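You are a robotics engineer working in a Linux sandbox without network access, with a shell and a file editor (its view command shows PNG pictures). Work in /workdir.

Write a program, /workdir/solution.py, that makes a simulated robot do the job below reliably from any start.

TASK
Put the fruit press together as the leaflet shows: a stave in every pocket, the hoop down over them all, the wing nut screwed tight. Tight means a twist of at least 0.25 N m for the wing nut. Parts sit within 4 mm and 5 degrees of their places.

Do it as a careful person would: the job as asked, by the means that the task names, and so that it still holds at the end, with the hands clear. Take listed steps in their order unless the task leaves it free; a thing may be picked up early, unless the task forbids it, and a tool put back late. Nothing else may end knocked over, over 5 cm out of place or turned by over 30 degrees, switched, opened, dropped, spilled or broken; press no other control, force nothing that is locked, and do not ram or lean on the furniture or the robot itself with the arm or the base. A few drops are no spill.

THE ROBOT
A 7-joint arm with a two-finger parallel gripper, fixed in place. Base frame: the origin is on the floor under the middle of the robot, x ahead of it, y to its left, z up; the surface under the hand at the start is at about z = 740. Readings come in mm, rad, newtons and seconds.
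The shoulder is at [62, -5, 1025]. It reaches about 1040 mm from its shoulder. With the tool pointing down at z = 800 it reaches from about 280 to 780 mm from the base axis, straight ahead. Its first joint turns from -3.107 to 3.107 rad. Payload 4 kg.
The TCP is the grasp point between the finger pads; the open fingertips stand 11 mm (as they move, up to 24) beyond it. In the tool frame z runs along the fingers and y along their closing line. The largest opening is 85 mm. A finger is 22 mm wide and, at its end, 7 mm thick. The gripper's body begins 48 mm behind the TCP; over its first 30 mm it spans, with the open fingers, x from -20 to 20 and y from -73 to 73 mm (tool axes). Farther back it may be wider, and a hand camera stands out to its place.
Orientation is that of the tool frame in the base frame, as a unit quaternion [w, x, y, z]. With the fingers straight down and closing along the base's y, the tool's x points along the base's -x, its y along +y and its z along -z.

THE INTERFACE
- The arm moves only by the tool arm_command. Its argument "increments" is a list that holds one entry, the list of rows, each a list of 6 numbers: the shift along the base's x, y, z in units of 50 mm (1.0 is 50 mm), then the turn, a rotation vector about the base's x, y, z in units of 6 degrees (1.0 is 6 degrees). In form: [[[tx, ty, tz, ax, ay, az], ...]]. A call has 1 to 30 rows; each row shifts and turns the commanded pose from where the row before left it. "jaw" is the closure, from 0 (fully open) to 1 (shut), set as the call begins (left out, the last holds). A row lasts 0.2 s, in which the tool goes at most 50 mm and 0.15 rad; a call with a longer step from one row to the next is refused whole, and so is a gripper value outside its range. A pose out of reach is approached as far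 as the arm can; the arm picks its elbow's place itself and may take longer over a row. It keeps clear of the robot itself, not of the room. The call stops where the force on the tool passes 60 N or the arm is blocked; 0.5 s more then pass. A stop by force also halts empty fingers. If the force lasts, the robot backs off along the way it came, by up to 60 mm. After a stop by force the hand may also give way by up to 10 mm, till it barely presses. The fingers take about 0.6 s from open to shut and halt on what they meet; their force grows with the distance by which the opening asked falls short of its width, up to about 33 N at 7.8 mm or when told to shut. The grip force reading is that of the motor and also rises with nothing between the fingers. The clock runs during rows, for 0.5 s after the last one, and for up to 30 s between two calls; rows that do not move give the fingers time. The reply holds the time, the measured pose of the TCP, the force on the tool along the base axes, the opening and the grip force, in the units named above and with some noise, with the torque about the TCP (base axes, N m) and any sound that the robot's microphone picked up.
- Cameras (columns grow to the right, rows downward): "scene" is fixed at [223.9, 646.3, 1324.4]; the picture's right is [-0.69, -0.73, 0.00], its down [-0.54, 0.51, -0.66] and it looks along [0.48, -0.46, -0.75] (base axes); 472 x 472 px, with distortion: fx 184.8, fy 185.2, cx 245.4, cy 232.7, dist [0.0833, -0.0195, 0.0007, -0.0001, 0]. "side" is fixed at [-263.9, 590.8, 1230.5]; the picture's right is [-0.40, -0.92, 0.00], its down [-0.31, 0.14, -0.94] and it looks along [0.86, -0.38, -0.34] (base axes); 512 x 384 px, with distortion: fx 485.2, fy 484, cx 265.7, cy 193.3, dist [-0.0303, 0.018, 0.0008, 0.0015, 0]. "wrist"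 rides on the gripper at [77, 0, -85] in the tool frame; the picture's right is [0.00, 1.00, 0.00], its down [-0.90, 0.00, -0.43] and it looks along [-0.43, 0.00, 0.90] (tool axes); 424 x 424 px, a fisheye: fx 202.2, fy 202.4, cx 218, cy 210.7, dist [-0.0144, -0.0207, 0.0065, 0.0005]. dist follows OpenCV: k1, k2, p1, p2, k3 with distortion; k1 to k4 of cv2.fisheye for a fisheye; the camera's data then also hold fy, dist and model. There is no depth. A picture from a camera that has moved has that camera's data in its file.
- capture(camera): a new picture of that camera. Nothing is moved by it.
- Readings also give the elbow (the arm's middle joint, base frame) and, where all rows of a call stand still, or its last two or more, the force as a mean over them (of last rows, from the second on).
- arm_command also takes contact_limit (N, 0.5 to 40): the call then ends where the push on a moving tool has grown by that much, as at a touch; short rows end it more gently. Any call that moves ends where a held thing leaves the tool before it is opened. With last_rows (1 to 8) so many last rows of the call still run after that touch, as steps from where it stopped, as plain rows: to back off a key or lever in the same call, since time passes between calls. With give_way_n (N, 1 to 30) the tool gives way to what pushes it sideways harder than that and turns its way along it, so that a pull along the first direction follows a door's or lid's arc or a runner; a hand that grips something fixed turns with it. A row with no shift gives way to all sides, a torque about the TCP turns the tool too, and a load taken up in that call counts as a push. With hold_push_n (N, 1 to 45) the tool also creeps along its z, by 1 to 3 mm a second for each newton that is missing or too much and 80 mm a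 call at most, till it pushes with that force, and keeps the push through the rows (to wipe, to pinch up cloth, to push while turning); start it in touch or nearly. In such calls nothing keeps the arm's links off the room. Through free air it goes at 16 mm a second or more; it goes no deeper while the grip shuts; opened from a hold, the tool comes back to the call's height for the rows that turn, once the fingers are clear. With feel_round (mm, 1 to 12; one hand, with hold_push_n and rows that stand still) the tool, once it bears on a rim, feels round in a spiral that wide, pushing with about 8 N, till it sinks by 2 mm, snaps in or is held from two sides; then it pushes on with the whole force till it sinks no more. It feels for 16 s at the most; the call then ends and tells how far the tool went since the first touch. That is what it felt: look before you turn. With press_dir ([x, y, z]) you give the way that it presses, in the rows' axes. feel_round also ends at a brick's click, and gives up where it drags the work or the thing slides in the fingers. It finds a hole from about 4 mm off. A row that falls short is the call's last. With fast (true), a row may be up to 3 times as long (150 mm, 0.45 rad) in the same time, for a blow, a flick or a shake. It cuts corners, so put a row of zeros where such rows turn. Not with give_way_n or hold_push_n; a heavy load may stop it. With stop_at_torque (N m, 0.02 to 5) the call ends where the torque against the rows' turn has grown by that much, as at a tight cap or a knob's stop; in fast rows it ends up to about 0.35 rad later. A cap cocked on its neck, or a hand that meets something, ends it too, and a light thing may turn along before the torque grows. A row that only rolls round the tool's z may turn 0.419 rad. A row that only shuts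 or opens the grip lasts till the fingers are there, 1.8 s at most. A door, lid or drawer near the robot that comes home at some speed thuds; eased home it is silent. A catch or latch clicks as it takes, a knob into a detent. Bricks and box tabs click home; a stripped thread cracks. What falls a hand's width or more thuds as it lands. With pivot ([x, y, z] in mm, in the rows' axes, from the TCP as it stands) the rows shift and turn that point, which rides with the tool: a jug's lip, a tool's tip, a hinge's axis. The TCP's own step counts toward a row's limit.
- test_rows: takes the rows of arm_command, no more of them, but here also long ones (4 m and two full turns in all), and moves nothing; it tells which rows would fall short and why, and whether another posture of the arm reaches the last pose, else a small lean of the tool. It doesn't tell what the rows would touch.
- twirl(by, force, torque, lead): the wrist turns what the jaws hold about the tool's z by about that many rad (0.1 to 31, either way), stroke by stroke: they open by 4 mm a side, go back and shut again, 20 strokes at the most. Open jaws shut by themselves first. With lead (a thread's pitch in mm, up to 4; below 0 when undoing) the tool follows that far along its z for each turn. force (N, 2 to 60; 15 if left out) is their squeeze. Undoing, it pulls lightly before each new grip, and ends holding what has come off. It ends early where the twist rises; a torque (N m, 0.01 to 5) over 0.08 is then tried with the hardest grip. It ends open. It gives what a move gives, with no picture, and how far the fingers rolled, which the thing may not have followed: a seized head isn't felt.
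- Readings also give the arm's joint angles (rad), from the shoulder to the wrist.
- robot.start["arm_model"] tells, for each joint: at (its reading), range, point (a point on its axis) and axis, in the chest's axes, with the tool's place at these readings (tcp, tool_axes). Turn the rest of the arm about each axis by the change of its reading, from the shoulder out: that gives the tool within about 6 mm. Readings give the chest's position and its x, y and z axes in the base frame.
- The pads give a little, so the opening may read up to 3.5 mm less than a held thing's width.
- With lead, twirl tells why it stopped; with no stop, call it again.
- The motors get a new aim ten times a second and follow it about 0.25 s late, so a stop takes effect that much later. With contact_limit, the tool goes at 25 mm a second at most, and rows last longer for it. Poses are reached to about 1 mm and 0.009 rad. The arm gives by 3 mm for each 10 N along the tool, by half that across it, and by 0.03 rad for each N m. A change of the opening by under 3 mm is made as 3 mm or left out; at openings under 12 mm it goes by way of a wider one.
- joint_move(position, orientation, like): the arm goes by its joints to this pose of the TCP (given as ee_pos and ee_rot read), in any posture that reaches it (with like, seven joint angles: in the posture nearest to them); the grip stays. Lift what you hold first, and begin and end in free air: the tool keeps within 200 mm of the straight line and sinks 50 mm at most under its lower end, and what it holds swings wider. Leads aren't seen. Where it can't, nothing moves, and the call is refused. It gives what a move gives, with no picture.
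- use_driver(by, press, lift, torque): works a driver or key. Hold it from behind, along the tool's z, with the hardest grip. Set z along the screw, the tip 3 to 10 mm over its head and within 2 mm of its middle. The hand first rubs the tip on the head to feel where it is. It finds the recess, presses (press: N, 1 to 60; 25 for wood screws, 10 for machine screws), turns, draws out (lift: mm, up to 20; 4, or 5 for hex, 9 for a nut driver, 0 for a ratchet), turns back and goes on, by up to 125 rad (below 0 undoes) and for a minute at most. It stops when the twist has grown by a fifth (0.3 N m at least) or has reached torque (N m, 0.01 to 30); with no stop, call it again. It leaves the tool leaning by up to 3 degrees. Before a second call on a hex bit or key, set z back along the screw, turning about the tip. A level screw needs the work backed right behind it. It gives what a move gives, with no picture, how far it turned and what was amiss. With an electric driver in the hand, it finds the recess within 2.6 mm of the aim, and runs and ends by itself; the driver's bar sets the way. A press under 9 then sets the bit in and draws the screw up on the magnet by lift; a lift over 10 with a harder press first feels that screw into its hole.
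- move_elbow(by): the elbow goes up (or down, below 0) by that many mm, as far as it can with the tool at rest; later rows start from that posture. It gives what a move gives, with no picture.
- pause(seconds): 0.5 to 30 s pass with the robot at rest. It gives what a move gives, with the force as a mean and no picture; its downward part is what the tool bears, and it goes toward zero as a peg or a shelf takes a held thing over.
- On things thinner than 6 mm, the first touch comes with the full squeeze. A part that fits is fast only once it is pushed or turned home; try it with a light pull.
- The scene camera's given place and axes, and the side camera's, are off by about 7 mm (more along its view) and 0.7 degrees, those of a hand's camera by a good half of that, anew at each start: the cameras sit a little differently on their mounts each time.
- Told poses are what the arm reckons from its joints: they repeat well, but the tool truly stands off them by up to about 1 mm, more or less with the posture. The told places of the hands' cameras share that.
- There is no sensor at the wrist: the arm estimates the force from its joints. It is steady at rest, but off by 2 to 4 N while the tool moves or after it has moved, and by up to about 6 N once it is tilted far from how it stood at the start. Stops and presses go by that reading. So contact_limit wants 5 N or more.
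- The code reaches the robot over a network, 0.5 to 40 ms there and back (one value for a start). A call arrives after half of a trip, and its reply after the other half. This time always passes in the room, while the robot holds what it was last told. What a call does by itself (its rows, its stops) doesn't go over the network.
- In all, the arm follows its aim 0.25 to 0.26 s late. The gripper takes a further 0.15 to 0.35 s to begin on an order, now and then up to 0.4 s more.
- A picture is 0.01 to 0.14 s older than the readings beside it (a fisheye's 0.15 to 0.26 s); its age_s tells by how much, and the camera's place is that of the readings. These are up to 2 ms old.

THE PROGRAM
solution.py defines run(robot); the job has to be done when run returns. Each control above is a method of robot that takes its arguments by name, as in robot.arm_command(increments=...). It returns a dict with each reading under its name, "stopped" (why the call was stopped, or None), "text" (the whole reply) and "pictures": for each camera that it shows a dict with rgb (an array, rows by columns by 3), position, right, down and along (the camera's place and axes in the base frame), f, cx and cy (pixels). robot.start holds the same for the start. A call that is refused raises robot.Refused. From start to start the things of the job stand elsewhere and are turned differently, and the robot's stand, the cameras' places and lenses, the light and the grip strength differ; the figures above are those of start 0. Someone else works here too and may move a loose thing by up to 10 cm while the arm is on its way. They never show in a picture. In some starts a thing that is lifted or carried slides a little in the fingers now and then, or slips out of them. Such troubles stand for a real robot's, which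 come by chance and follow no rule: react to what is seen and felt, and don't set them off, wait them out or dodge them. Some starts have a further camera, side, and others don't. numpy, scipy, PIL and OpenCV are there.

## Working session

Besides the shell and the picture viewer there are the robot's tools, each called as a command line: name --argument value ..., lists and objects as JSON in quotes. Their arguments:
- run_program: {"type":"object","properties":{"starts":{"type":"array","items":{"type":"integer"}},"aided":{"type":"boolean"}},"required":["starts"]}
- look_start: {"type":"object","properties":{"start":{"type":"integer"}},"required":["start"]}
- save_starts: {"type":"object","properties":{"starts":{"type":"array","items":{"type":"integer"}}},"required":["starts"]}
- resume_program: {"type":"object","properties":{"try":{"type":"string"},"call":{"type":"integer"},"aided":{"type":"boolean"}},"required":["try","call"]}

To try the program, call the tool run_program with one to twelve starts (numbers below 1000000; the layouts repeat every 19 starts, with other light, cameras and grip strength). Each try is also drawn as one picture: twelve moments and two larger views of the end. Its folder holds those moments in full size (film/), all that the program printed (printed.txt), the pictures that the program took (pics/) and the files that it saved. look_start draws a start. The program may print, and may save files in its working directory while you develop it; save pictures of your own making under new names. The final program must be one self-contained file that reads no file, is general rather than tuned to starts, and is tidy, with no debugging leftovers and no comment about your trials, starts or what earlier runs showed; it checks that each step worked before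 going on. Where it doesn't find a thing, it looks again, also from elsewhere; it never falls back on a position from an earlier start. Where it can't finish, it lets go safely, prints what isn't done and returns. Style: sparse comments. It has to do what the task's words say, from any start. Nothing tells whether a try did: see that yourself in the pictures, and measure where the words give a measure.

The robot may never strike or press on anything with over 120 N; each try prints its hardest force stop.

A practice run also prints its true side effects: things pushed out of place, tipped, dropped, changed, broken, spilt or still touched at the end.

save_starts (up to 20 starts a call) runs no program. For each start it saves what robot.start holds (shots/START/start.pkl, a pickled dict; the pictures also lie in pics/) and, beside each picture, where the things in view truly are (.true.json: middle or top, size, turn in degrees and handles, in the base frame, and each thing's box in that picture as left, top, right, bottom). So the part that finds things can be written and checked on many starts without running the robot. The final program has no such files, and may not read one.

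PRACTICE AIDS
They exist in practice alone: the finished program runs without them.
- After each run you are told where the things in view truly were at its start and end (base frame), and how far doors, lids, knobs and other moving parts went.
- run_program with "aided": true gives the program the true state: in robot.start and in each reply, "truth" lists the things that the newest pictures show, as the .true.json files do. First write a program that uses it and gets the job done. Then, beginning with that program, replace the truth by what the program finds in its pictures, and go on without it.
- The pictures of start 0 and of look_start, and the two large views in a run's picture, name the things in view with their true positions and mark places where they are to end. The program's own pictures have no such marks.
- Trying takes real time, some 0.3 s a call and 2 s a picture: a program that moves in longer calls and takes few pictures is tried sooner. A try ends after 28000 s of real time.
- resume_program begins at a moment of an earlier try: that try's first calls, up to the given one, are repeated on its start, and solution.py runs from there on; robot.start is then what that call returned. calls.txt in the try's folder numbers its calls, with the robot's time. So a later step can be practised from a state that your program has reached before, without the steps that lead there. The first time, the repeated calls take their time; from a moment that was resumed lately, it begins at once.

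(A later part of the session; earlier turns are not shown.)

```bash
cd /workdir; cat src/h_job.py
```

```text
@dataclass
class Grip:
    """A way to hold a part: the opening, the spots that the fingertips reach down to, the leans in degrees.

    The fingers come `slack` wider than the part, and let go `drop` over its seat."""
    width: float
    spots: list
    leans: tuple
    inset: float = 2.
    heading: float = 0.
    slack: float = 12.
    drop: float = 0.

    def tools(self, lean):
        """Tool poses in the part's frame."""
        return [pinch(np.array(spot, float), self.heading, radians(lean), self.width, self.inset)
                for spot in self.spots]


@dataclass
class Seat:
    """Where a part's foot is to end, and how far above that it enters; `name` is what it is called there."""
    name: str
    pose: Pose
    depth: float


ANY_LEAN = (0, -15, -30, 20, -42, 35, 45)
GRIPS = {
    "strainer": [Grip(24, [(0, 0, 4.5)], (39, 44))],
    "press plate": [Grip(47.6, [(0, 0, 17)], (33, 39, 45))],
    "stave": [Grip(10, [(0, 0, 89)], (0, -12, -22, 12, -33, 45, -45), 9, pi / 2),
              Grip(27, [(0, 0, 93)], (-18, -28, 18), 4, slack=6, drop=12),
              Grip(27, [(0, 0, 79.5)], (-45, 45), 12, slack=8, drop=12)],
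    "hoop": [Grip(18.2, [(0, 60.6, 2.5), (0, -60.6, 2.5)], (-20, -30, -40, -50, 0, 25, -60), 4)],
    "spacer": [Grip(41.6, [(0, 0, 30)], ANY_LEAN, 5)],
    "washer": [Grip(31.4, [(0, 0, 1.5)], ANY_LEAN)],
    "wing nut": [Grip(30, [(0, 0, 4)], ANY_LEAN, 5), Grip(12, [(-31, 0, 13), (31, 0, 13)], ANY_LEAN, 6)],
}
# Grips that only serve to bring a part out of a tight spot.
SPARE_GRIPS = {
    "strainer": [Grip(24, [(x, 0, 4.5) for x in (0, -4, 4)], ANY_LEAN, slack=8)],
    "press plate": [Grip(47.6, [(x, 0, 18) for x in (0, -5, 5)], ANY_LEAN, 4, slack=8)],
    "spacer": [Grip(41.6, [(x, 0, 40) for x in (0, -5, 5)], ANY_LEAN, 5, slack=8)],
    "washer": [Grip(31.4, [(x, 0, 2.5) for x in (0, -5, 5)], ANY_LEAN, slack=8)],
}
THREAD, PITCH = 10., 1.5
HOPS = [r * level(a) for r, n in ((0, 1), (2.2, 6), (4.4, 10)) for a in np.arange(n) * 2 * pi / n]


def likenesses(name, pose):
    """The poses in which a part looks and serves the same."""
    poses = [pose]
    if pose.tilt > 1 and kind(name) in ("stave", "spacer"):
        poses.append(pose * Pose((56 if name == "spacer" else 105) * UP, rot_y(pi)))
    return [spun(pose, yaw) for pose in poses for yaw in ((0, pi) if kind(name) in ("stave", "wing nut") else ALL_ROUND)]


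class Hand(Cell):
    """Takes parts and sets them down."""
    grip = hover = None

    def plan_setting(self, name, seat, grip, tool):
        """The best way down to a seat: (cost, tool poses). A stave may lean as far as its pocket lets it."""
        stave, foot = kind(name) == "stave", seat.pose.p
        axis = unit(np.cross(foot - self.arm.shoulder, UP))
        options = [(20 * tilt, [end.shifted((seat.depth + 14) * UP), end.shifted(grip.drop * UP)])
                   for pose in likenesses(name if stave else "", seat.pose) for tilt in (0, .045)[:1 + stave]
                   for end in [pose.turned(tilt * axis, foot) * tool]]
        room, wish = (-4, 0) if seat.depth else (1, 9)
        return self.choose(options, grip.width + 6, [name], room, wish)

    def way_out(self, name):
        """The sideways shift that frees a part from under the tray."""
        body, base = self.things[name], self.things["base"]
        skin, outward = body.skin(5), bearing(body.pose.p - base.pose.p)
        if skin[:, 2].min() > TABLE + 4:
            return np.zeros(3)
        for room, far, side in itertools.product((12, 3), range(0, 70, 5), (0, .5, -.5, 1, -1, 1.4, -1.4)):
            shift = far * level(outward + side)
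            if min(base.distance(skin + shift + z * UP).min() for z in range(2, 60, 8)) < room:
                continue
            if all(other.distance(skin + share * shift).min() > min(3, other.distance(skin).min() - .5)
                   for other in self.others(name, "base") for share in (.5, 1)):
                return shift
        return 10 * level(outward)

    def plan_taking(self, name, grips, seat):
        """(grip, tool in the part's frame, tool poses from the hover to the lift) for the best grip, or None."""
        out, best = self.way_out(name), (np.inf, None)
        way = [0 * UP, 2 * UP, 2 * UP + out, 50 * UP + out]
        choices = [(grip, lean) for grip in grips for lean in grip.leans]
        for rank, (grip, lean) in enumerate(choices):
            for tool in grip.tools(lean) if .3 * rank < best[0] else []:
                options = []
                for end in (pose * tool for pose in likenesses(name, self.things[name].pose)):
                    if abs(end.R[2, 1]) < .15 and end.R[2, 2] < -.4:
                        options.append((.3 * rank, [end.shifted(by) for by in (50 * UP, *way)]))
                    if -.95 < end.R[2, 2] < -.4:
                        options.append((.3 * rank + .5, [end.shifted(by) for by in (-55 * end.R[:, 2], *way)]))
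                cost, poses = self.choose(options, grip.width + grip.slack, skip=[name])
                if cost < best[0]:
                    cost += self.plan_setting(name, seat, grip, tool)[0]
                if cost < best[0]:
                    best = (cost, (grip, tool, poses))
        return best[1]

    def take(self, name, grip, tool, poses):
        arm, body = self.arm, self.things[name]
        arm.jaws(grip.width + grip.slack)
        self.travel(poses)
        view = self.look()
        seen, share = snap(name, body, [view], self.others(name), 3 if name in SLOTS else 4.5)
        say(name, 'seen', seen.pose.p - body.pose.p, round(share, 2), 'grip', grip.width, np.degrees(np.arccos(-tool.R[2, 2])).round(), self.truly(name, seen))
        if share < SURE and not self.fresh:
            raise Trouble(f"the {name} is not where it was")
        seen = seen if share > .4 else body
        self.hover, end, *out = [seen.pose * body.pose.inverse() * pose for pose in poses]
        self.move([self.hover], rest=0)
        if not arm.go(end, step=5, rest=2, contact_limit=9):
            raise Trouble("the fingers met something")
        off = arm.pose.inverse() * end
        arm.jaws(0)
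        if abs(arm.width - grip.width) > 3:
            arm.jaws(grip.width + grip.slack)
            raise Trouble(f"the {name} is not in the fingers")
        # The pads centre the part between them; the hand's other errors stay in the grip.
        off = Pose(off.p * [1, 0, 1], turn(turn_vector(off.R) * [0, 1, 0]))
        self.load, self.grip, self.held = body.at(off * tool.inverse()), grip, kind(name)
        del self.things[name]
        self.move(out[:2], step=8, rest=0)
        self.move(out[2:], rest=0)
        self.hover = None
        self.spy('lifted')

    def check_load(self):
        """Measures whether the load has slid in the fingers; its distance from the camera shows least well."""
        tool, view, known = self.arm.pose, self.look(), self.others("base")
        held = self.load.at(tool * self.load.pose)
        sight = unit(np.mean(held.bounds, 0) - view.pose.p)
        shifts = lattice(tool.R.T[[0, 2]], (10, 10), 1)
        shift = shifts[np.argmax(scan(held, [view], shifts, known) - .002 * norm(shifts, axis=1) - .008 * abs(shifts @ sight))]
        fits = [fit(held.at(held.pose.shifted(shift)), [view], (2, .5, 2, 0, tilt, 0), (2.5, 1.5), known, tool)
                for tilt in (0, 3)]
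        seen, share = fits[int(fits[1][1] > fits[0][1] + .1)]
        off = seen.pose.p - held.pose.p
        doubt = np.clip(off @ sight, -1, 3.5) * sight
        say(self.held, 'in hand', tool.R.T @ (off - doubt), [(tool.R.T @ (f.pose.p - held.pose.p), round(float(np.degrees(f.pose.tilt)), 1), round(float(s), 2)) for f, s in fits], self.truly(self.held, held), self.arm.width)
        if self.held != "stave" and share > SURE and (norm(off - doubt) > 1.8 or seen.pose.tilt > .05):
            self.load = seen.at(tool.inverse() * seen.pose.shifted(-doubt))

    def foot(self):
        return self.arm.pose(self.load.pose.p)

    def lower(self, seat, height, step, limit):
        """Down until the foot is at a height over the seat, or meets something; returns the height reached."""
        way = seat.pose.p[2] + height - self.foot()[2]
        if way < -1:
            self.arm.go(self.arm.aim.shifted(way * UP), step=step, rest=0, contact_limit=limit)
        if self.arm.width < self.grip.width - 3 or "left the tool" in (self.arm.stopped or ""):
            raise Trouble(f"the {self.held} slipped out")
        return self.foot()[2] - seat.pose.p[2]

    def enter(self, seat):
        """Carries the load over a seat and feels for the way in."""
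        arm = self.arm
        poses = self.plan_setting(self.held, seat, self.grip, self.load.pose.inverse())[1]
        if poses is None:
            raise Trouble(f"no way to set the {self.held} down")
        self.travel(poses)
        over = Pose(seat.pose.p + (seat.depth + 14) * UP, (poses[0] * self.load.pose).R)
        self.check_load()
        self.hover = over * self.load.pose.inverse()
        self.move([self.hover])
        if not seat.depth:
            return
        aim = arm.aim.shifted(at_height(over.p - self.foot(), 0))
        edgewise = unit(at_height(aim.R[:, 0] + aim.R[:, 2] * aim.R[2, 0], 0))
        slides = [far * edgewise for far in (2.8, -2.8, 5.6, -5.6, 8.4, -8.4)] if self.held == "stave" else []
        height = aim.p[2]
        for hop in HOPS[:1] + slides + HOPS[1:]:
            self.move([Pose(at_height(point, height), aim.R) for point in (arm.aim.p, aim.p + hop)], rest=1)
            reached = self.lower(seat, seat.depth - 7, 1.2, 6)
            if reached < seat.depth - 5:
                return
            say(self.held, 'hop', hop, 'at', self.foot() - seat.pose.p, arm.force)
            height = max(arm.aim.p[2] + 4, aim.p[2] - 11)
        raise Trouble(f"the {self.held} does not go in")

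    def settle(self, seat):
        for _ in range(3):
            self.lower(seat, 9 + self.grip.drop * bool(seat.depth), 5, 10)
            left = self.lower(seat, self.grip.drop if self.grip.drop and seat.depth else -8, 1.5, 7)
            say(self.held, 'seated', self.foot() - seat.pose.p, self.arm.force)
            if left < 8 + self.grip.drop:
                return
        raise Trouble(f"the {self.held} does not go home")

    def let_go(self, seat):
        arm = self.arm
        self.things[seat.name] = self.load.at(upright(seat.pose.p, (arm.pose * self.load.pose).yaw))
        self.load = None
        arm.jaws(arm.width + min(8, self.grip.slack))
        self.withdraw()

    def withdraw(self):
        """Straight up out of the work."""
        arm, hover, self.hover = self.arm, self.hover, None
        if hover:
            level_with = Pose(at_height(arm.aim.p, max(hover.p[2], arm.aim.p[2])), arm.aim.R)
            self.move([level_with, self.raised(level_with, level_with.p[2] + 30)], step=20)

    def put(self, seat):
        self.enter(seat)
        self.settle(seat)
        if seat.name == "hoop" and seat.depth:
            self.centre_hoop(seat)
        self.let_go(seat)

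    def centre_hoop(self, seat):
        """The staves sway, so the hoop is brought to the middle by sight."""
        seen, share = snap("hoop", self.load.at(seat.pose), [self.look()], self.others("base"), 6)
        off = seat.pose.p - seen.pose.p
        say('hoop centre', off, round(share, 2), self.truly('hoop', seen))
        if share > SURE and norm(off) > 1.5:
            self.move([self.arm.aim.shifted(1.5 * UP), self.arm.aim.shifted(1.5 * UP + off)], step=1, rest=0)
            self.lower(seat, -8, 1.5, 7)

    def spare_seats(self, name):
        """Places for a part to wait in, the best first: empty slots for a stave, else free spots of the table."""
        base = self.things["base"].pose
        if kind(name) == "stave":
            holder = self.things["holder"].pose
            return [Seat(slot, holder * pose, 22) for slot, pose in SLOTS.items() if slot not in self.things]
        spots = np.array([base([r * cos(a), r * sin(a), TABLE - PLATFORM]) for r in (190, 240, 290, 340)
                          for a in radians(np.arange(-110, 111, 10)) if r * cos(a) < 185])
        room = np.min([body.distance(spots + 25 * UP) for body in self.others(name)], 0)
        room -= np.ptp(Body(SHAPES[name], base).bounds, axis=0).max() / 2
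        worth = np.minimum(room, 70) - .2 * abs(norm(spots - self.arm.shoulder, axis=1) - 570)
        return [Seat(name, upright(spots[k]), 0) for k in np.argsort(-worth)[:4] if room[k] > 15]

    def shift_aside(self, name):
        """Moves a part that cannot be mounted from where it is."""
        for seat in self.spare_seats(name):
            plan = self.plan_taking(name, SPARE_GRIPS.get(name, GRIPS[kind(name)]), seat)
            if plan:
                say(name, 'aside to', seat.name, seat.pose.p)
                self.take(name, *plan)
                return self.put(seat)
        raise Trouble(f"no way to take the {name}")

    def free_hand(self):
        """After a setback: out of the work, and whatever is still held is set down."""
        if self.load:
            self.arm.jaws(0)
            if abs(self.arm.width - self.grip.width) > 3:
                self.load = None
        self.withdraw()
        if self.load:
            for seat in self.spare_seats(self.held):
                if self.plan_setting(self.held, seat, self.grip, self.load.pose.inverse())[1]:
                    return self.put(seat)


class Job(Hand):
    """The leaflet's steps, each tried until the camera shows it done."""

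    def __init__(self, robot):
        super().__init__(robot)
        self.seats, self.done, self.fresh = {}, [], False

    def plan(self):
        base = self.things["base"].pose
        pockets = [Seat(f"stave in pocket {k + 1}", spun(base, (k + .5) * pi / 5) * upright([POCKET_R, 0, -22]), 22)
                   for k in range(10)]
        pockets.sort(key=lambda seat: -norm(seat.pose.p - self.arm.shoulder))
        on_rod = [Seat(name, base.shifted(height * UP), ROD_TOP - PLATFORM - height) for name, height in
                  (("strainer", 0), ("press plate", 16), ("spacer", 50), ("washer", 106),
                   ("wing nut", 116 + THREAD))]
        steps = [*on_rod[:2], *pockets, Seat("hoop", base.shifted(69 * UP), 14), *on_rod[2:]]
        self.seats = {seat.name: seat for seat in steps}

    def offset(self, seat, views):
        """How far a part is from its seat by the pictures, or None if it does not show there."""
        body, known = Body(SHAPES[kind(seat.name)], seat.pose), self.others(seat.name)
        if seat.name == "wing nut":
            body = body.at(max((spun(seat.pose, yaw) for yaw in HALF_ROUND),
                               key=lambda pose: scan(body.at(pose), views, np.zeros((1, 3)), known)[0]))
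        stave = kind(seat.name) == "stave"
        seen, share = fit(body, views, (.3, .3, 1, 1, 1, 0) if stave else (1, 1, 1, .5, .5, 0), blockers=known)
        say('   sits', seat.name, len(views), seen.pose.p - seat.pose.p, np.degrees(seen.pose.tilt).round(1), round(share, 2), self.truly(seat.name, seen))
        return norm(seen.pose.p - seat.pose.p) + 25 * seen.pose.tilt * (not stave) if share > SURE else None

    def sits(self, seat):
        """Whether a part is in its seat: by a glance, else by a closer look."""
        off = self.offset(seat, [self.look()])
        if off is None or off > 2.5:
            off = self.offset(seat, self.look_round(seat.pose.p + 50 * UP * (kind(seat.name) == "stave"), 230))
        return off is not None and off < 3.3

    def staves_known(self):
        return sum(kind(name) == "stave" for name in self.things)

    def source(self, seat, near):
        """The name of the loose part to take for a seat; what is not known is looked for."""
        name, base = kind(seat.name), self.things["base"].pose
        if name != "stave":
            if name not in self.things:
                self.find(name, near)
                self.fresh = True
            return name
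        if "holder" not in self.things:
            self.find("holder", self.last_holder)
            self.fresh = True
        self.last_holder = self.things["holder"].pose.p
        racked = sorted((slot for slot in SLOTS if slot in self.things),
                        key=lambda slot: -norm(self.things[slot].pose.p - self.arm.shoulder))
        if self.staves_known() < 10 and (self.fresh or not racked):
            self.find("stave", near, anywhere=not racked)
            self.fresh = True
        return "stave" if "stave" in self.things and not racked else racked[0]

    def install(self, seat):
        arm, near = self.arm, self.things["base"].pose.p
        for attempt in range(8):
            name = None
            try:
                self.free_hand()
                name = self.source(seat, near)
                near = self.things[name].pose.p
                plan = self.plan_taking(name, GRIPS[kind(name)], seat)
                if plan is None:
                    self.shift_aside(name)
                    continue
                self.take(name, *plan)
                self.fresh = False
                self.put(seat)
                if self.sits(seat):
                    return self.done.append(seat.name)
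                name = seat.name
                raise Trouble(f"the {kind(name)} is not in its place")
            except Trouble as trouble:
                print(f"{seat.name}: {trouble}")
                say('TROUBLE', seat.name, trouble); self.spy('trouble')
                if "not to be found" in str(trouble):
                    raise
                near, self.fresh = at_height(arm.pose.p, TABLE), False
                self.forget(name)
        raise Trouble(f"the {seat.name} could not be mounted")

    def look_ahead(self):
        """Moves aside the parts that the staves and the hoop would put out of reach."""
        for name in ("hoop", "spacer", "washer", "wing nut"):
            now, earlier = self.things, itertools.takewhile(lambda seat: seat.name != name, self.seats.values())
            self.things = {key: body for key, body in now.items() if key not in SLOTS}
            self.things.update({seat.name: Body(SHAPES[kind(seat.name)], seat.pose) for seat in earlier})
            trapped = name in now and not self.plan_taking(name, GRIPS[name], self.seats[name])
            self.things = now
            if trapped:
                self.shift_aside(name)

    def sight_nut(self):
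        """Enters the nut on the rod as the pictures show it; returns its height over the washer."""
        home = self.seats["wing nut"].pose.shifted(-THREAD * UP)
        views, known = self.look_round(home.p, 230), self.others("wing nut")
        nuts, shifts = [Body(SHAPES["wing nut"], spun(home, yaw)) for yaw in HALF_ROUND], np.arange(13.)[:, None] * UP
        which, where = peak(np.array([scan(nut, views, shifts, known) for nut in nuts]))
        nut, share = fit(nuts[which].at(nuts[which].pose.shifted(shifts[where])), views, (.5, .5, 1, 0, 0, 6), (2.5, 1.5), known)
        say('nut sighted', nut.pose.p - home.p, round(share, 2), self.truly('wing nut', nut))
        if share < SURE:
            raise Trouble("the wing nut does not show on the rod")
        self.things["wing nut"] = nut
        return nut.pose.p[2] - home.p[2]

    def twist(self, angle, step):
        """Turns the nut with a light push; True if it began to bind."""
        arm, rod = self.arm, self.things["base"].pose.p
        poses = [arm.aim.turned(-part * UP, rod) for part in spread(0, angle, step)[1:]]
        return not arm.follow(poses, spin=.14, rest=0, hold_push_n=4, stop_at_torque=.5)

    def nip(self):
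        """Turns on in small steps, the fingers against the wings; True once the twist is ample."""
        for _ in range(45):
            say('tight?', np.degrees(self.arm.pose.yaw).round(1), self.arm.reply["moment"], self.arm.width, self.arm.stopped)
            self.arm.command([np.r_[0, 0, 0, 0, 0, -.009]] + [np.zeros(6)] * 3)
            if self.arm.reply["moment"][2] > .8:
                return True
        return False

    def screw(self, left):
        """Half turns until the nut is tight; between them the hand goes back over the wings."""
        arm, home = self.arm, self.seats["wing nut"].pose.p - THREAD * UP

        def tool(heading, height):
            return pinch(home + (height + 5) * UP, heading, 0, 30)

        def alike(heading):
            return end + .3 + (heading - end - .3) % pi

        end = bearing(home - arm.shoulder) + pi / 2
        heading = alike(self.things["wing nut"].pose.yaw - .4)
        arm.jaws(44)
        self.travel([tool(heading, left + 30), *(tool(angle, 0) for angle in np.linspace(heading, end - .4, 5))])
        for _ in range(24):
            self.hover = arm.aim
            if not arm.go(tool(heading, left), step=8, rest=1, contact_limit=9):
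                raise Trouble("the fingers met the wings")
            arm.jaws(0)
            if abs(arm.width - 30) > 2.5:
                raise Trouble("the wing nut is not in the fingers")
            if self.twist(heading - end, .13 if left > 2.5 else .04) and self.nip():
                return
            now = heading - (heading + .1 - bearing(-arm.aim.R[:, 0])) % (2 * pi) + .1
            heading, left = alike(now), max(left - PITCH * (heading - now) / (2 * pi), 0)
            say('stroke', round(left, 1), arm.pose.p, arm.reply["joint angles"][6], arm.reply["moment"], arm.width)
            arm.jaws(44)
            self.move([tool(angle, left + 30) for angle in np.linspace(now, heading, 4)], spin=.14)
            arm.aim = Pose(at_height(arm.aim.p, arm.pose.p[2]), arm.aim.R)
        raise Trouble("the wing nut does not bind")

    def tighten(self):
        arm = self.arm
        for attempt in range(4):
            try:
                self.screw(self.sight_nut())
                twist = arm.reply["moment"][2]
                arm.jaws(44)
                twist -= arm.reply["moment"][2]
                self.withdraw()
                say('twist', twist, arm.reply["moment"])
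                if twist > .5 and self.sight_nut() < 2.5:
                    return
            except Trouble as trouble:
                print(f"wing nut: {trouble}")
                say('TROUBLE', trouble)
                arm.jaws(44)
                self.withdraw()
        raise Trouble("the wing nut is not tight")


def run(robot):
    job = Job(robot)
    try:
        job.survey()
        job.plan()
        job.last_holder = job.things["base"].pose([50, -250, 0])
        for seat in job.seats.values():
            job.install(seat)
            if seat.name == "press plate":
                job.look_ahead()
        job.tighten()
        job.peer(job.things["base"].pose.p, 400)
        print("The press is put together.")
        say('DONE')
    except Trouble as trouble:
        say('FAILED', trouble)
        print(f"Stopped: {trouble}. Not done: {', '.join(name for name in job.seats if name not in job.done)}.")
```

```bash
cd /workdir; cat dev/record.py dev/spy.py dev/drop.py dev/util.py dev/scenes.py dev/ed.py; cat build.sh p.sh n.sh; ls runs | tr '\n' ' '
```

```text
# ---- development only
import pickle as _pickle, time as _time, sys as _sys
np.set_printoptions(suppress=True,precision=2,linewidth=200)
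_LOG=open('notes.txt','w',buffering=1); _N=[0]
def say(*a): print(f'[{_N[0]}]',*a,file=_LOG)
class _Rec:
    def __init__(s, robot):
        s._r = robot; s.start = robot.start; s.Refused = robot.Refused; s.log = [('start', {}, robot.start)]
    def __getattr__(s, name):
        f = getattr(s._r, name)
        def call(**kw):
            _N[0] += 1
            try: r = f(**kw)
            except s.Refused as e:
                say('REFUSED',name,e); s.log.append((name,kw,{'refused':str(e)})); raise
            s.log.append((name, kw, r))
            if r.get('stopped'): say('stopped:',r['stopped'])
            snd=[l for l in r['text'].split('\n') if l.lower().startswith(('sound','heard','micro'))]
            if snd: say(snd)
            return r
        return call
_run = run
def run(robot):
    rec = _Rec(robot); t = _time.time(); c = _time.process_time()
    try:
        _run(rec)
    except Exception:
        import traceback; say(traceback.format_exc()); print('EXCEPTION',traceback.format_exc()[-300:])
    finally:
        _pickle.dump(rec.log, open('log.pkl', 'wb')); print('calls %d real %.0f s cpu %.0f s' % (_N[0],_time.time() - t, _time.process_time() - c))


NAMES={'strainer disc':'strainer','press plate':'press plate','oak stave':'stave','top hoop':'hoop','spacer block':'spacer','thrust washer':'washer','wing nut':'wing nut','stave holder':'holder'}
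_HALF={'stave':52.5,'strainer':8,'press plate':17,'hoop':8.5,'spacer':28,'washer':5,'wing nut':13,'holder':15}
def _truth(c):
    for n,kw,r in reversed(c.robot.log):
        if n=='capture':
            tr=r.get('truth',[]); return tr['things'] if isinstance(tr,dict) else tr
    return []
def _truly(c,name,body):
    T=[t for t in _truth(c) if NAMES.get(t['name'])==kind(name)]
    if not T: return ''
    mid=body.pose([0,0,_HALF[kind(name)]]); t=min(T,key=lambda t:norm(t['centre']-mid))
    return f"TRUE(tool) {c.arm.pose.R.T@(np.array(t['centre'])-mid)} tilt {t['tilt']}"
def _spy(c,tag):
    if 'truth' not in c.robot.start: return
    if tag=='trouble':
        c.robot.pause(seconds=1.); c.look()
        say('   truth',[(t['name'],t['centre'],t['tilt'],t['yaw']) for t in _truth(c) if t['tilt']>3 or norm(np.array(t['centre'])[:2]-c.arm.pose.p[:2])<35],'tcp',c.arm.pose.p)
    else:
        c.look(); say('  ',tag,_truly(c,c.held,c.load.at(c.arm.pose*c.load.pose)))
Cell.truly=_truly; Cell.spy=_spy

# ---- development only: let go of parts on the way, to see how they come to rest
def _let_fall(c, seat, rng):
    arm=c.arm; poses=c.plan_setting(c.held,seat,c.grip,c.load.pose.inverse())[1]
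    u=rng.uniform(); src=arm.aim; top=poses[0].p[2]+rng.uniform(10,60)
    if u<.35:
        p=src.shifted((rng.uniform(-35,top-src.p[2]))*UP); tag='source'
        c.move([p if p.p[2]<src.p[2] else c.raised(src,p.p[2])])
    elif u<.7:
        a,b=c.raised(src,top),c.raised(poses[0],top); P=between([a,b]); k=rng.integers(len(P)); tag='between'
        c.travel([c.arm.within_reach(Pose(P[k].p,(a if k<len(P)/2 else b).R))])
    else:
        c.travel(poses); c.move([c.raised(poses[0],poses[0].p[2]+rng.uniform(0,60))]); tag='seat'
    foot=c.foot(); arm.jaws(arm.width+4); c.robot.pause(seconds=2.)
    say('DROPPED',c.held,tag,foot)
    return foot
def run(robot):
    job=Job(robot); rng=np.random.default_rng(int(abs(robot.start['pictures']['scene']['position'][0])*1000))
    job.survey(); job.plan(); job.last_holder=None
    seats=list(job.seats.values()); drops=set(2+rng.choice(10,3,replace=False))|{13+rng.integers(3)}|({12} if rng.uniform()<.4 else set())
    first=rng.integers(5)
    if first<2: drops={first}|set(2+rng.choice(10,2,replace=False))
    out=[]
    for k,seat in enumerate(seats):
        if k>max(drops): break
        try:
            if k in drops:
                name=kind(seat.name)
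                if name=='stave': name=max((s for s in SLOTS if s in job.things),key=lambda s:norm(job.things[s].pose.p-job.arm.shoulder))
                job.take(name,*job.plan_taking(name,GRIPS[kind(name)],seat))
                foot=_let_fall(job,seat,rng); job.load=None
                job.move([job.raised(job.arm.aim,max(job.arm.aim.p[2],980))]); job.arm.jaws(85); n0=_N[0]
                job.look_round(at_height(foot,TABLE+30),300)
                say('   rest',[(t['name'],t['centre'],t['tilt'],t['yaw']) for t in _truth(job) if t['tilt']>3 or (NAMES.get(t['name'])==job.held!='stave')])
                out.append((job.held,foot,n0,_N[0],{k:(v.pose.p,v.pose.R) for k,v in job.things.items()},(job.mount.p,job.mount.R)))
                import pickle; pickle.dump(out,open('drops.pkl','wb'))
                if k<2: continue
            else:
                name=kind(seat.name)
                if name=='stave': name=max((s for s in SLOTS if s in job.things),key=lambda s:norm(job.things[s].pose.p-job.arm.shoulder))
                if k<2: job.install(seat)
                elif first<2 and k>11: break
                else:
                    job.take(name,*job.plan_taking(name,GRIPS[kind(name)],seat)); job.put(seat)
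            if k==1: job.look_ahead()
        except (Trouble,TypeError) as e:
            say('TROUBLE',seat.name,e); job.load=None; job.withdraw()
from sol import *
import pickle,json,glob
np.set_printoptions(suppress=True,precision=2,linewidth=170)
def pose_of(r):
    w,x,y,z=r['ee_rot']; return Pose(np.array(r['ee_pos'],float),Rotation.from_quat([x,y,z,w]).as_matrix())
def log(run): return pickle.load(open(glob.glob(f'/workdir/runs/{run}/log.pkl')[0],'rb'))
def shots(run,cam='wrist'):
    "list of (call index, picture, tool pose, width)"
    out=[];last=None
    for i,(n,kw,r) in enumerate(log(run)):
        if 'ee_pos' in r: last=r
        if cam in r.get('pictures',{}): out.append((i,r['pictures'][cam],pose_of(last),last['gripper_width']))
    return out
def truth(start):
    th={}
    for c in ['scene','wrist','side']:
        for t in json.load(open(f'/workdir/shots/{start%19}/pics/000_{c}.true.json'))['things']: th[(t['name'],tuple(t['centre']))]=t
    return list(th.values())
def save(name,rgb,k=1):
    rgb=np.clip(rgb,0,255).astype(np.uint8)
    if k!=1: rgb=cv2.resize(rgb,None,fx=k,fy=k,interpolation=cv2.INTER_CUBIC if k>1 else cv2.INTER_AREA)
    cv2.imwrite(f'/workdir/v/{name}.png',np.ascontiguousarray(rgb[...,::-1]) if rgb.ndim==3 else rgb)
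def tile(ims,n):
    h=max(i.shape[0] for i in ims); w=max(i.shape[1] for i in ims)
    ims=[np.pad(i,((0,h-i.shape[0]),(0,w-i.shape[1]),(0,0))) for i in ims]; ims+=[ims[0]*0]*(-len(ims)%n)
    return np.vstack([np.hstack(ims[i:i+n]) for i in range(0,len(ims),n)])
def views(run,mount=None):
    S=shots(run); m=S[0][2].inverse()*View(S[0][1]).pose
    out=[]
    for i,p,t,w in S:
        v=View(p,t,w,mount or m); v.call=i; out.append(v)
    return out,m
def overlay(v,bodies,k=3,centre=None,half=None,blockers=(),hidden=False):
    im=cv2.resize(np.clip(v.rgb,0,255).astype(np.uint8),None,fx=k,fy=k,interpolation=cv2.INTER_CUBIC)
    cols=[(0,255,0),(0,128,255),(255,0,255),(255,255,0),(0,255,255)]
    for j,b in enumerate(bodies):
        P=b.pose(b.edges(v.pose.p)[0])
        if not hidden: P=P[v.shows(P,blockers)]
        for u in (v.project(P)+.5)*k-.5: cv2.circle(im,tuple(np.round(u*16).astype(int)),16,cols[j%5],-1,cv2.LINE_AA,4)
    if centre is not None:
        c=np.round((v.project(np.array(centre,float))+.5)*k).astype(int); h=half*k; c=np.clip(c,0,im.shape[0]); im=np.pad(im,((h,h),(h,h),(0,0)))[c[1]:c[1]+2*h,c[0]:c[0]+2*h]
    return im
NAMES={'strainer disc':'strainer','press plate':'press plate','oak stave':'stave','top hoop':'hoop','spacer block':'spacer','thrust washer':'washer','wing nut':'wing nut','stave holder':'holder'}
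def true_body(t):
    n=NAMES[t['name']]; return n,Body(SHAPES[n],upright([*t['centre'][:2],t['foot_top_z'][0]],radians(t['yaw']+(90 if n in('stave','holder') else 0))))
def state(run,tag):
    n,th,p,R,table=pickle.load(open(f'/workdir/runs/{run}/state_{tag}.pkl','rb'))
    return {k:globals()[t](SHAPES['stave' if k.startswith('stave') else k],Pose(p_,R_)) for k,(t,p_,R_) in th.items()},Pose(p,R),table
def wviews(run,mount):
    out={}
    for i,p,t,w in shots(run): out[i]=View(p,t,w,mount)
    return out
def survey(run):
    th,m,_=state(run,'survey'); V=views(run,m)[0][1:9]
    T=[true_body(t) for t in truth(int(run.split('start')[1])) if t['name'] in NAMES]
    return th,V,T
def true_things_(s):
    T=[true_body(t) for t in truth(s) if t['name'] in NAMES]; st=[b for n,b in T if n=='stave']; out={n:b for n,b in T if n!='stave'}
    out['holder']=Body(SHAPES['holder'],upright(at_height(np.mean([b.pose.p for b in st],0),740),st[0].pose.yaw)); return out
def calls(run,a,b):
    for i,(n,kw,r) in enumerate(log(run)):
        if a<=i<=b and 'ee_pos' in r and n!='capture':
            P=pose_of(r); print(i,n[:5],len(kw.get('increments',[[]])[0]),{k[:7]:round(v,2) for k,v in kw.items() if np.isscalar(v)},P.p,round(np.degrees(bearing(-P.R[:,0]))),round(np.degrees(np.arccos(-P.R[2,2])),1),'j7',round(r['joint angles'][6],2),np.array(r['ft_force']),np.array(r['moment']),r['gripper_width'],(r['stopped'] or '')[:60])
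from util import *
import sol,sys,os
class R: pass
def blank(run):
    r=R(); r.start=log(run)[0][2]; return Job(r)
def make(run):
    c=blank(run); V=views(run)[0][1:9]; told=c.mount
    near=spot_base([View(p) for p in c.robot.start['pictures'].values()])[0]
    c.things['base'],c.mount=calibrate(V,told,near); b=c.things['base']
    c.things['leaflet']=spot_leaflet(V[:4],b)
    for name in ("holder", "press plate", "hoop", "strainer", "wing nut", "spacer", "washer"): c.note(name,V,b.pose.p,580)
    pickle.dump(({k:(v.pose.p,v.pose.R) for k,v in c.things.items()},(c.mount.p,c.mount.R),{k:c.robot.start[k] for k in c.robot.start if k!='truth'}),open(f'/workdir/cache/{run}.pkl','wb'))
def load(run):
    if isinstance(run,int): run=os.path.basename(sorted(glob.glob(f'/workdir/cache/*_start{run}.pkl'))[0])[:-4]
    if not os.path.exists(f'/workdir/cache/{run}.pkl'): make(run)
    th,m,start=pickle.load(open(f'/workdir/cache/{run}.pkl','rb')); r=R(); r.start=start; c=Job(r); c.mount=Pose(*m)
    c.things={k:(Pockets if k=='base' else Body)(SHAPES[kind(k)],Pose(*v)) for k,v in th.items()}; c.plan(); return c
if __name__=='__main__':
    for run in sys.argv[1:]: make(run)
def sub(path, old, new, count=1):
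    s=open('/workdir/src/'+path).read(); assert old in s,(path,old); open('/workdir/src/'+path,'w').write(s.replace(old,new,count))
def span(path, a, b, new):
    s=open('/workdir/src/'+path).read(); i=s.index(a); j=s.index(b,i) if b else len(s); open('/workdir/src/'+path,'w').write(s[:i]+new+s[j:])
#!/bin/bash
# usage: build.sh [extra dev files]
cd /workdir; cat src/[a-z]_*.py "$@" > solution.py; (cat src/[a-z]_*.py; echo "def say(*a): pass") > dev/sol.py; python3 -m py_compile solution.py
#!/bin/bash
# run a python snippet from stdin with dev on the path
cd /workdir; PYTHONPATH=$PYTHONPATH:/workdir/dev python3 - "$@"
#!/bin/bash
d=$(ls -d /workdir/runs/${1:-*}* | tail -1); grep -v 'stopped in row [0-9]*: the force on the tool changed' $d/notes.txt | cut -c1-${2:-200}
002_start0 003_start2 004_start0 004_start10 004_start14 004_start5 004_start8 004_start9 005_start0 006_start0 007_start0 008_start0 009_start0 010_start0 011_start0 012_start1 012_start2 012_start3 012_start4 012_start6 012_start7 013_start0 013_start1 013_start2 013_start3 013_start4 013_start5 013_start6 013_start7 013_start8 013_start9 014_start0 014_start1 014_start2 014_start3 014_start4 014_start6 015_start10 015_start11 015_start12 015_start13 015_start14 015_start15 015_start5 015_start7 015_start8 015_start9 016_start16 016_start17 016_start18 016_start20 016_start21 016_start24 016_start27 016_start29 
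```

View /workdir/start0/pics/000_scene.png

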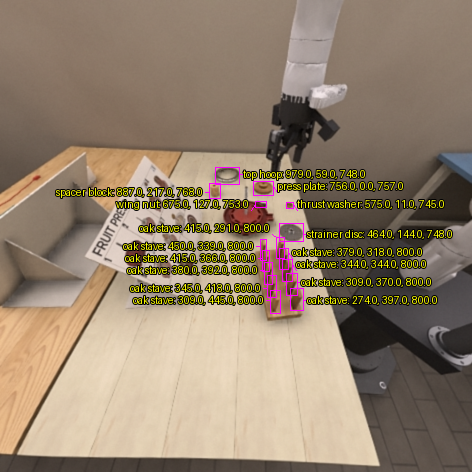

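```bash
cd /workdir; cp -r src bak/src_ctx4; ./build.sh dev/spy.py dev/record.py; for s in 16 17 18 20 21 24 27 29; do echo "== $s"; grep -E "DROPPED|rest|TROUBLE|Error|Trouble" runs/016_start$s/notes.txt | cut -c1-260; done
```

```text
== 16
[57] TROUBLE press plate the arm stopped: stopped in row 2: the held thing left the tool; the commanded pose is now the measured one
[126] DROPPED stave source [326.55 479.49 771.8 ]
[137]    rest []
[150] DROPPED stave source [355.15 444.53 789.1 ]
[161]    rest []
[281] DROPPED stave source [335.53 373.41 790.  ]
[292]    rest []
[349] TROUBLE spacer the arm stopped: the held thing left the tool; the commanded pose is now the measured one
== 17
[40] DROPPED strainer between [635.46 255.57 963.59]
[51]    rest [('strainer disc', [661.0, 177.0, 748.0], 0, -81.0)]
[62] TROUBLE press plate the arm stopped: stopped in row 5: the held thing left the tool; the commanded pose is now the measured one
[194] DROPPED stave source [433.01 510.8  826.6 ]
[205]    rest [('oak stave', [465.0, 544.0, 745.0], 90, -96.0)]
[284] DROPPED stave between [523.47 348.54 841.  ]
[295]    rest [('oak stave', [492.0, 325.0, 745.0], 90, 46.0), ('oak stave', [465.0, 544.0, 745.0], 90, -96.0)]
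== 18
[41] DROPPED strainer between [494.77  33.84 984.92]
[52]    rest [('strainer disc', [382.0, 10.0, 748.0], 180, -129.0)]
[235] DROPPED stave source [571.31 312.29 824.2 ]
[246]    rest [('strainer disc', [382.0, 10.0, 748.0], 180, -129.0)]
[280] TROUBLE stave in pocket 1 the arm stopped: stopped in row 3: the force on the tool changed by as much as was asked; the commanded pose now lies on the row's line, as far along as the tool got
== 20
[84] DROPPED stave source [516.67 516.74 787.2 ]
[95]    rest []
[108] DROPPED stave source [530.49 475.13 820.  ]
[119]    rest []
[242] DROPPED stave seat [609.16 189.42 840.4 ]
[253]    rest [('oak stave', [603.0, 192.0, 834.0], 9, -27.0)]
[287] TROUBLE stave in pocket 10 the arm stopped: stopped in row 3: the force on the tool changed by as much as was asked; the commanded pose now lies on the row's line, as far along as the tool got
[296] TROUBLE hoop the arm stopped: it fell short
    self.move(out[2:], rest=0)
    raise Trouble(f"the arm stopped: {self.arm.stopped or 'it fell short'}")
<run_path>.Trouble: the arm stopped: it fell short
    say('TROUBLE',seat.name,e); job.load=None; job.withdraw()
    raise Trouble(f"the arm stopped: {self.arm.stopped or 'it fell short'}")
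<run_path>.Trouble: the arm stopped: it fell short
== 21
[151] DROPPED stave seat [485.99 368.48 844.8 ]
[162]    rest []
[199] DROPPED stave between [349.34 395.4  819.9 ]
[210]    rest []
[248] DROPPED stave seat [437.72 320.6  838.6 ]
[259]    rest []
[382] DROPPED wing nut seat [494.68 311.15 971.4 ]
[393]    rest [('wing nut', [495.0, 311.0, 931.0], 0, 34.0)]
== 24
[71] DROPPED press plate between [664.59  -2.67 978.81]
[82]    rest [('press plate', [661.0, 1.0, 757.0], 0, 100.0)]
[158] DROPPED stave source [381.31 528.27 843.1 ]
[169]    rest []
[182] DROPPED stave source [314.56 560.67 802.7 ]
[193]    rest []
== 27
[171] DROPPED stave seat [618.75  78.07 809.1 ]
[182]    rest []
[238] DROPPED stave source [472.54 181.16 771.7 ]
[249]    rest []
[283] DROPPED stave source [449.01  96.41 781.1 ]
[294]    rest []
[303] TROUBLE hoop the hoop is not in the fingers
[338] DROPPED washer source [451.68   7.32 880.7 ]
[349]    rest [('thrust washer', [451.0, 6.0, 745.0], 0, -136.0)]
== 29
[193] DROPPED stave between [560.24 387.71 825.2 ]
[204]    rest []
[239] DROPPED stave source [330.37 503.91 857.7 ]
[250]    rest [('oak stave', [327.0, 502.0, 801.0], 6, -60.0)]
[263] DROPPED stave source [353.11 465.16 774.6 ]
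[274]    rest [('oak stave', [327.0, 502.0, 801.0], 6, -60.0)]
[332] DROPPED spacer source [461.56 308.43 838.7 ]
[343]    rest [('oak stave', [327.0, 502.0, 801.0], 6, -60.0), ('spacer block', [445.0, 274.0, 761.0], 90, 155.0)]
```

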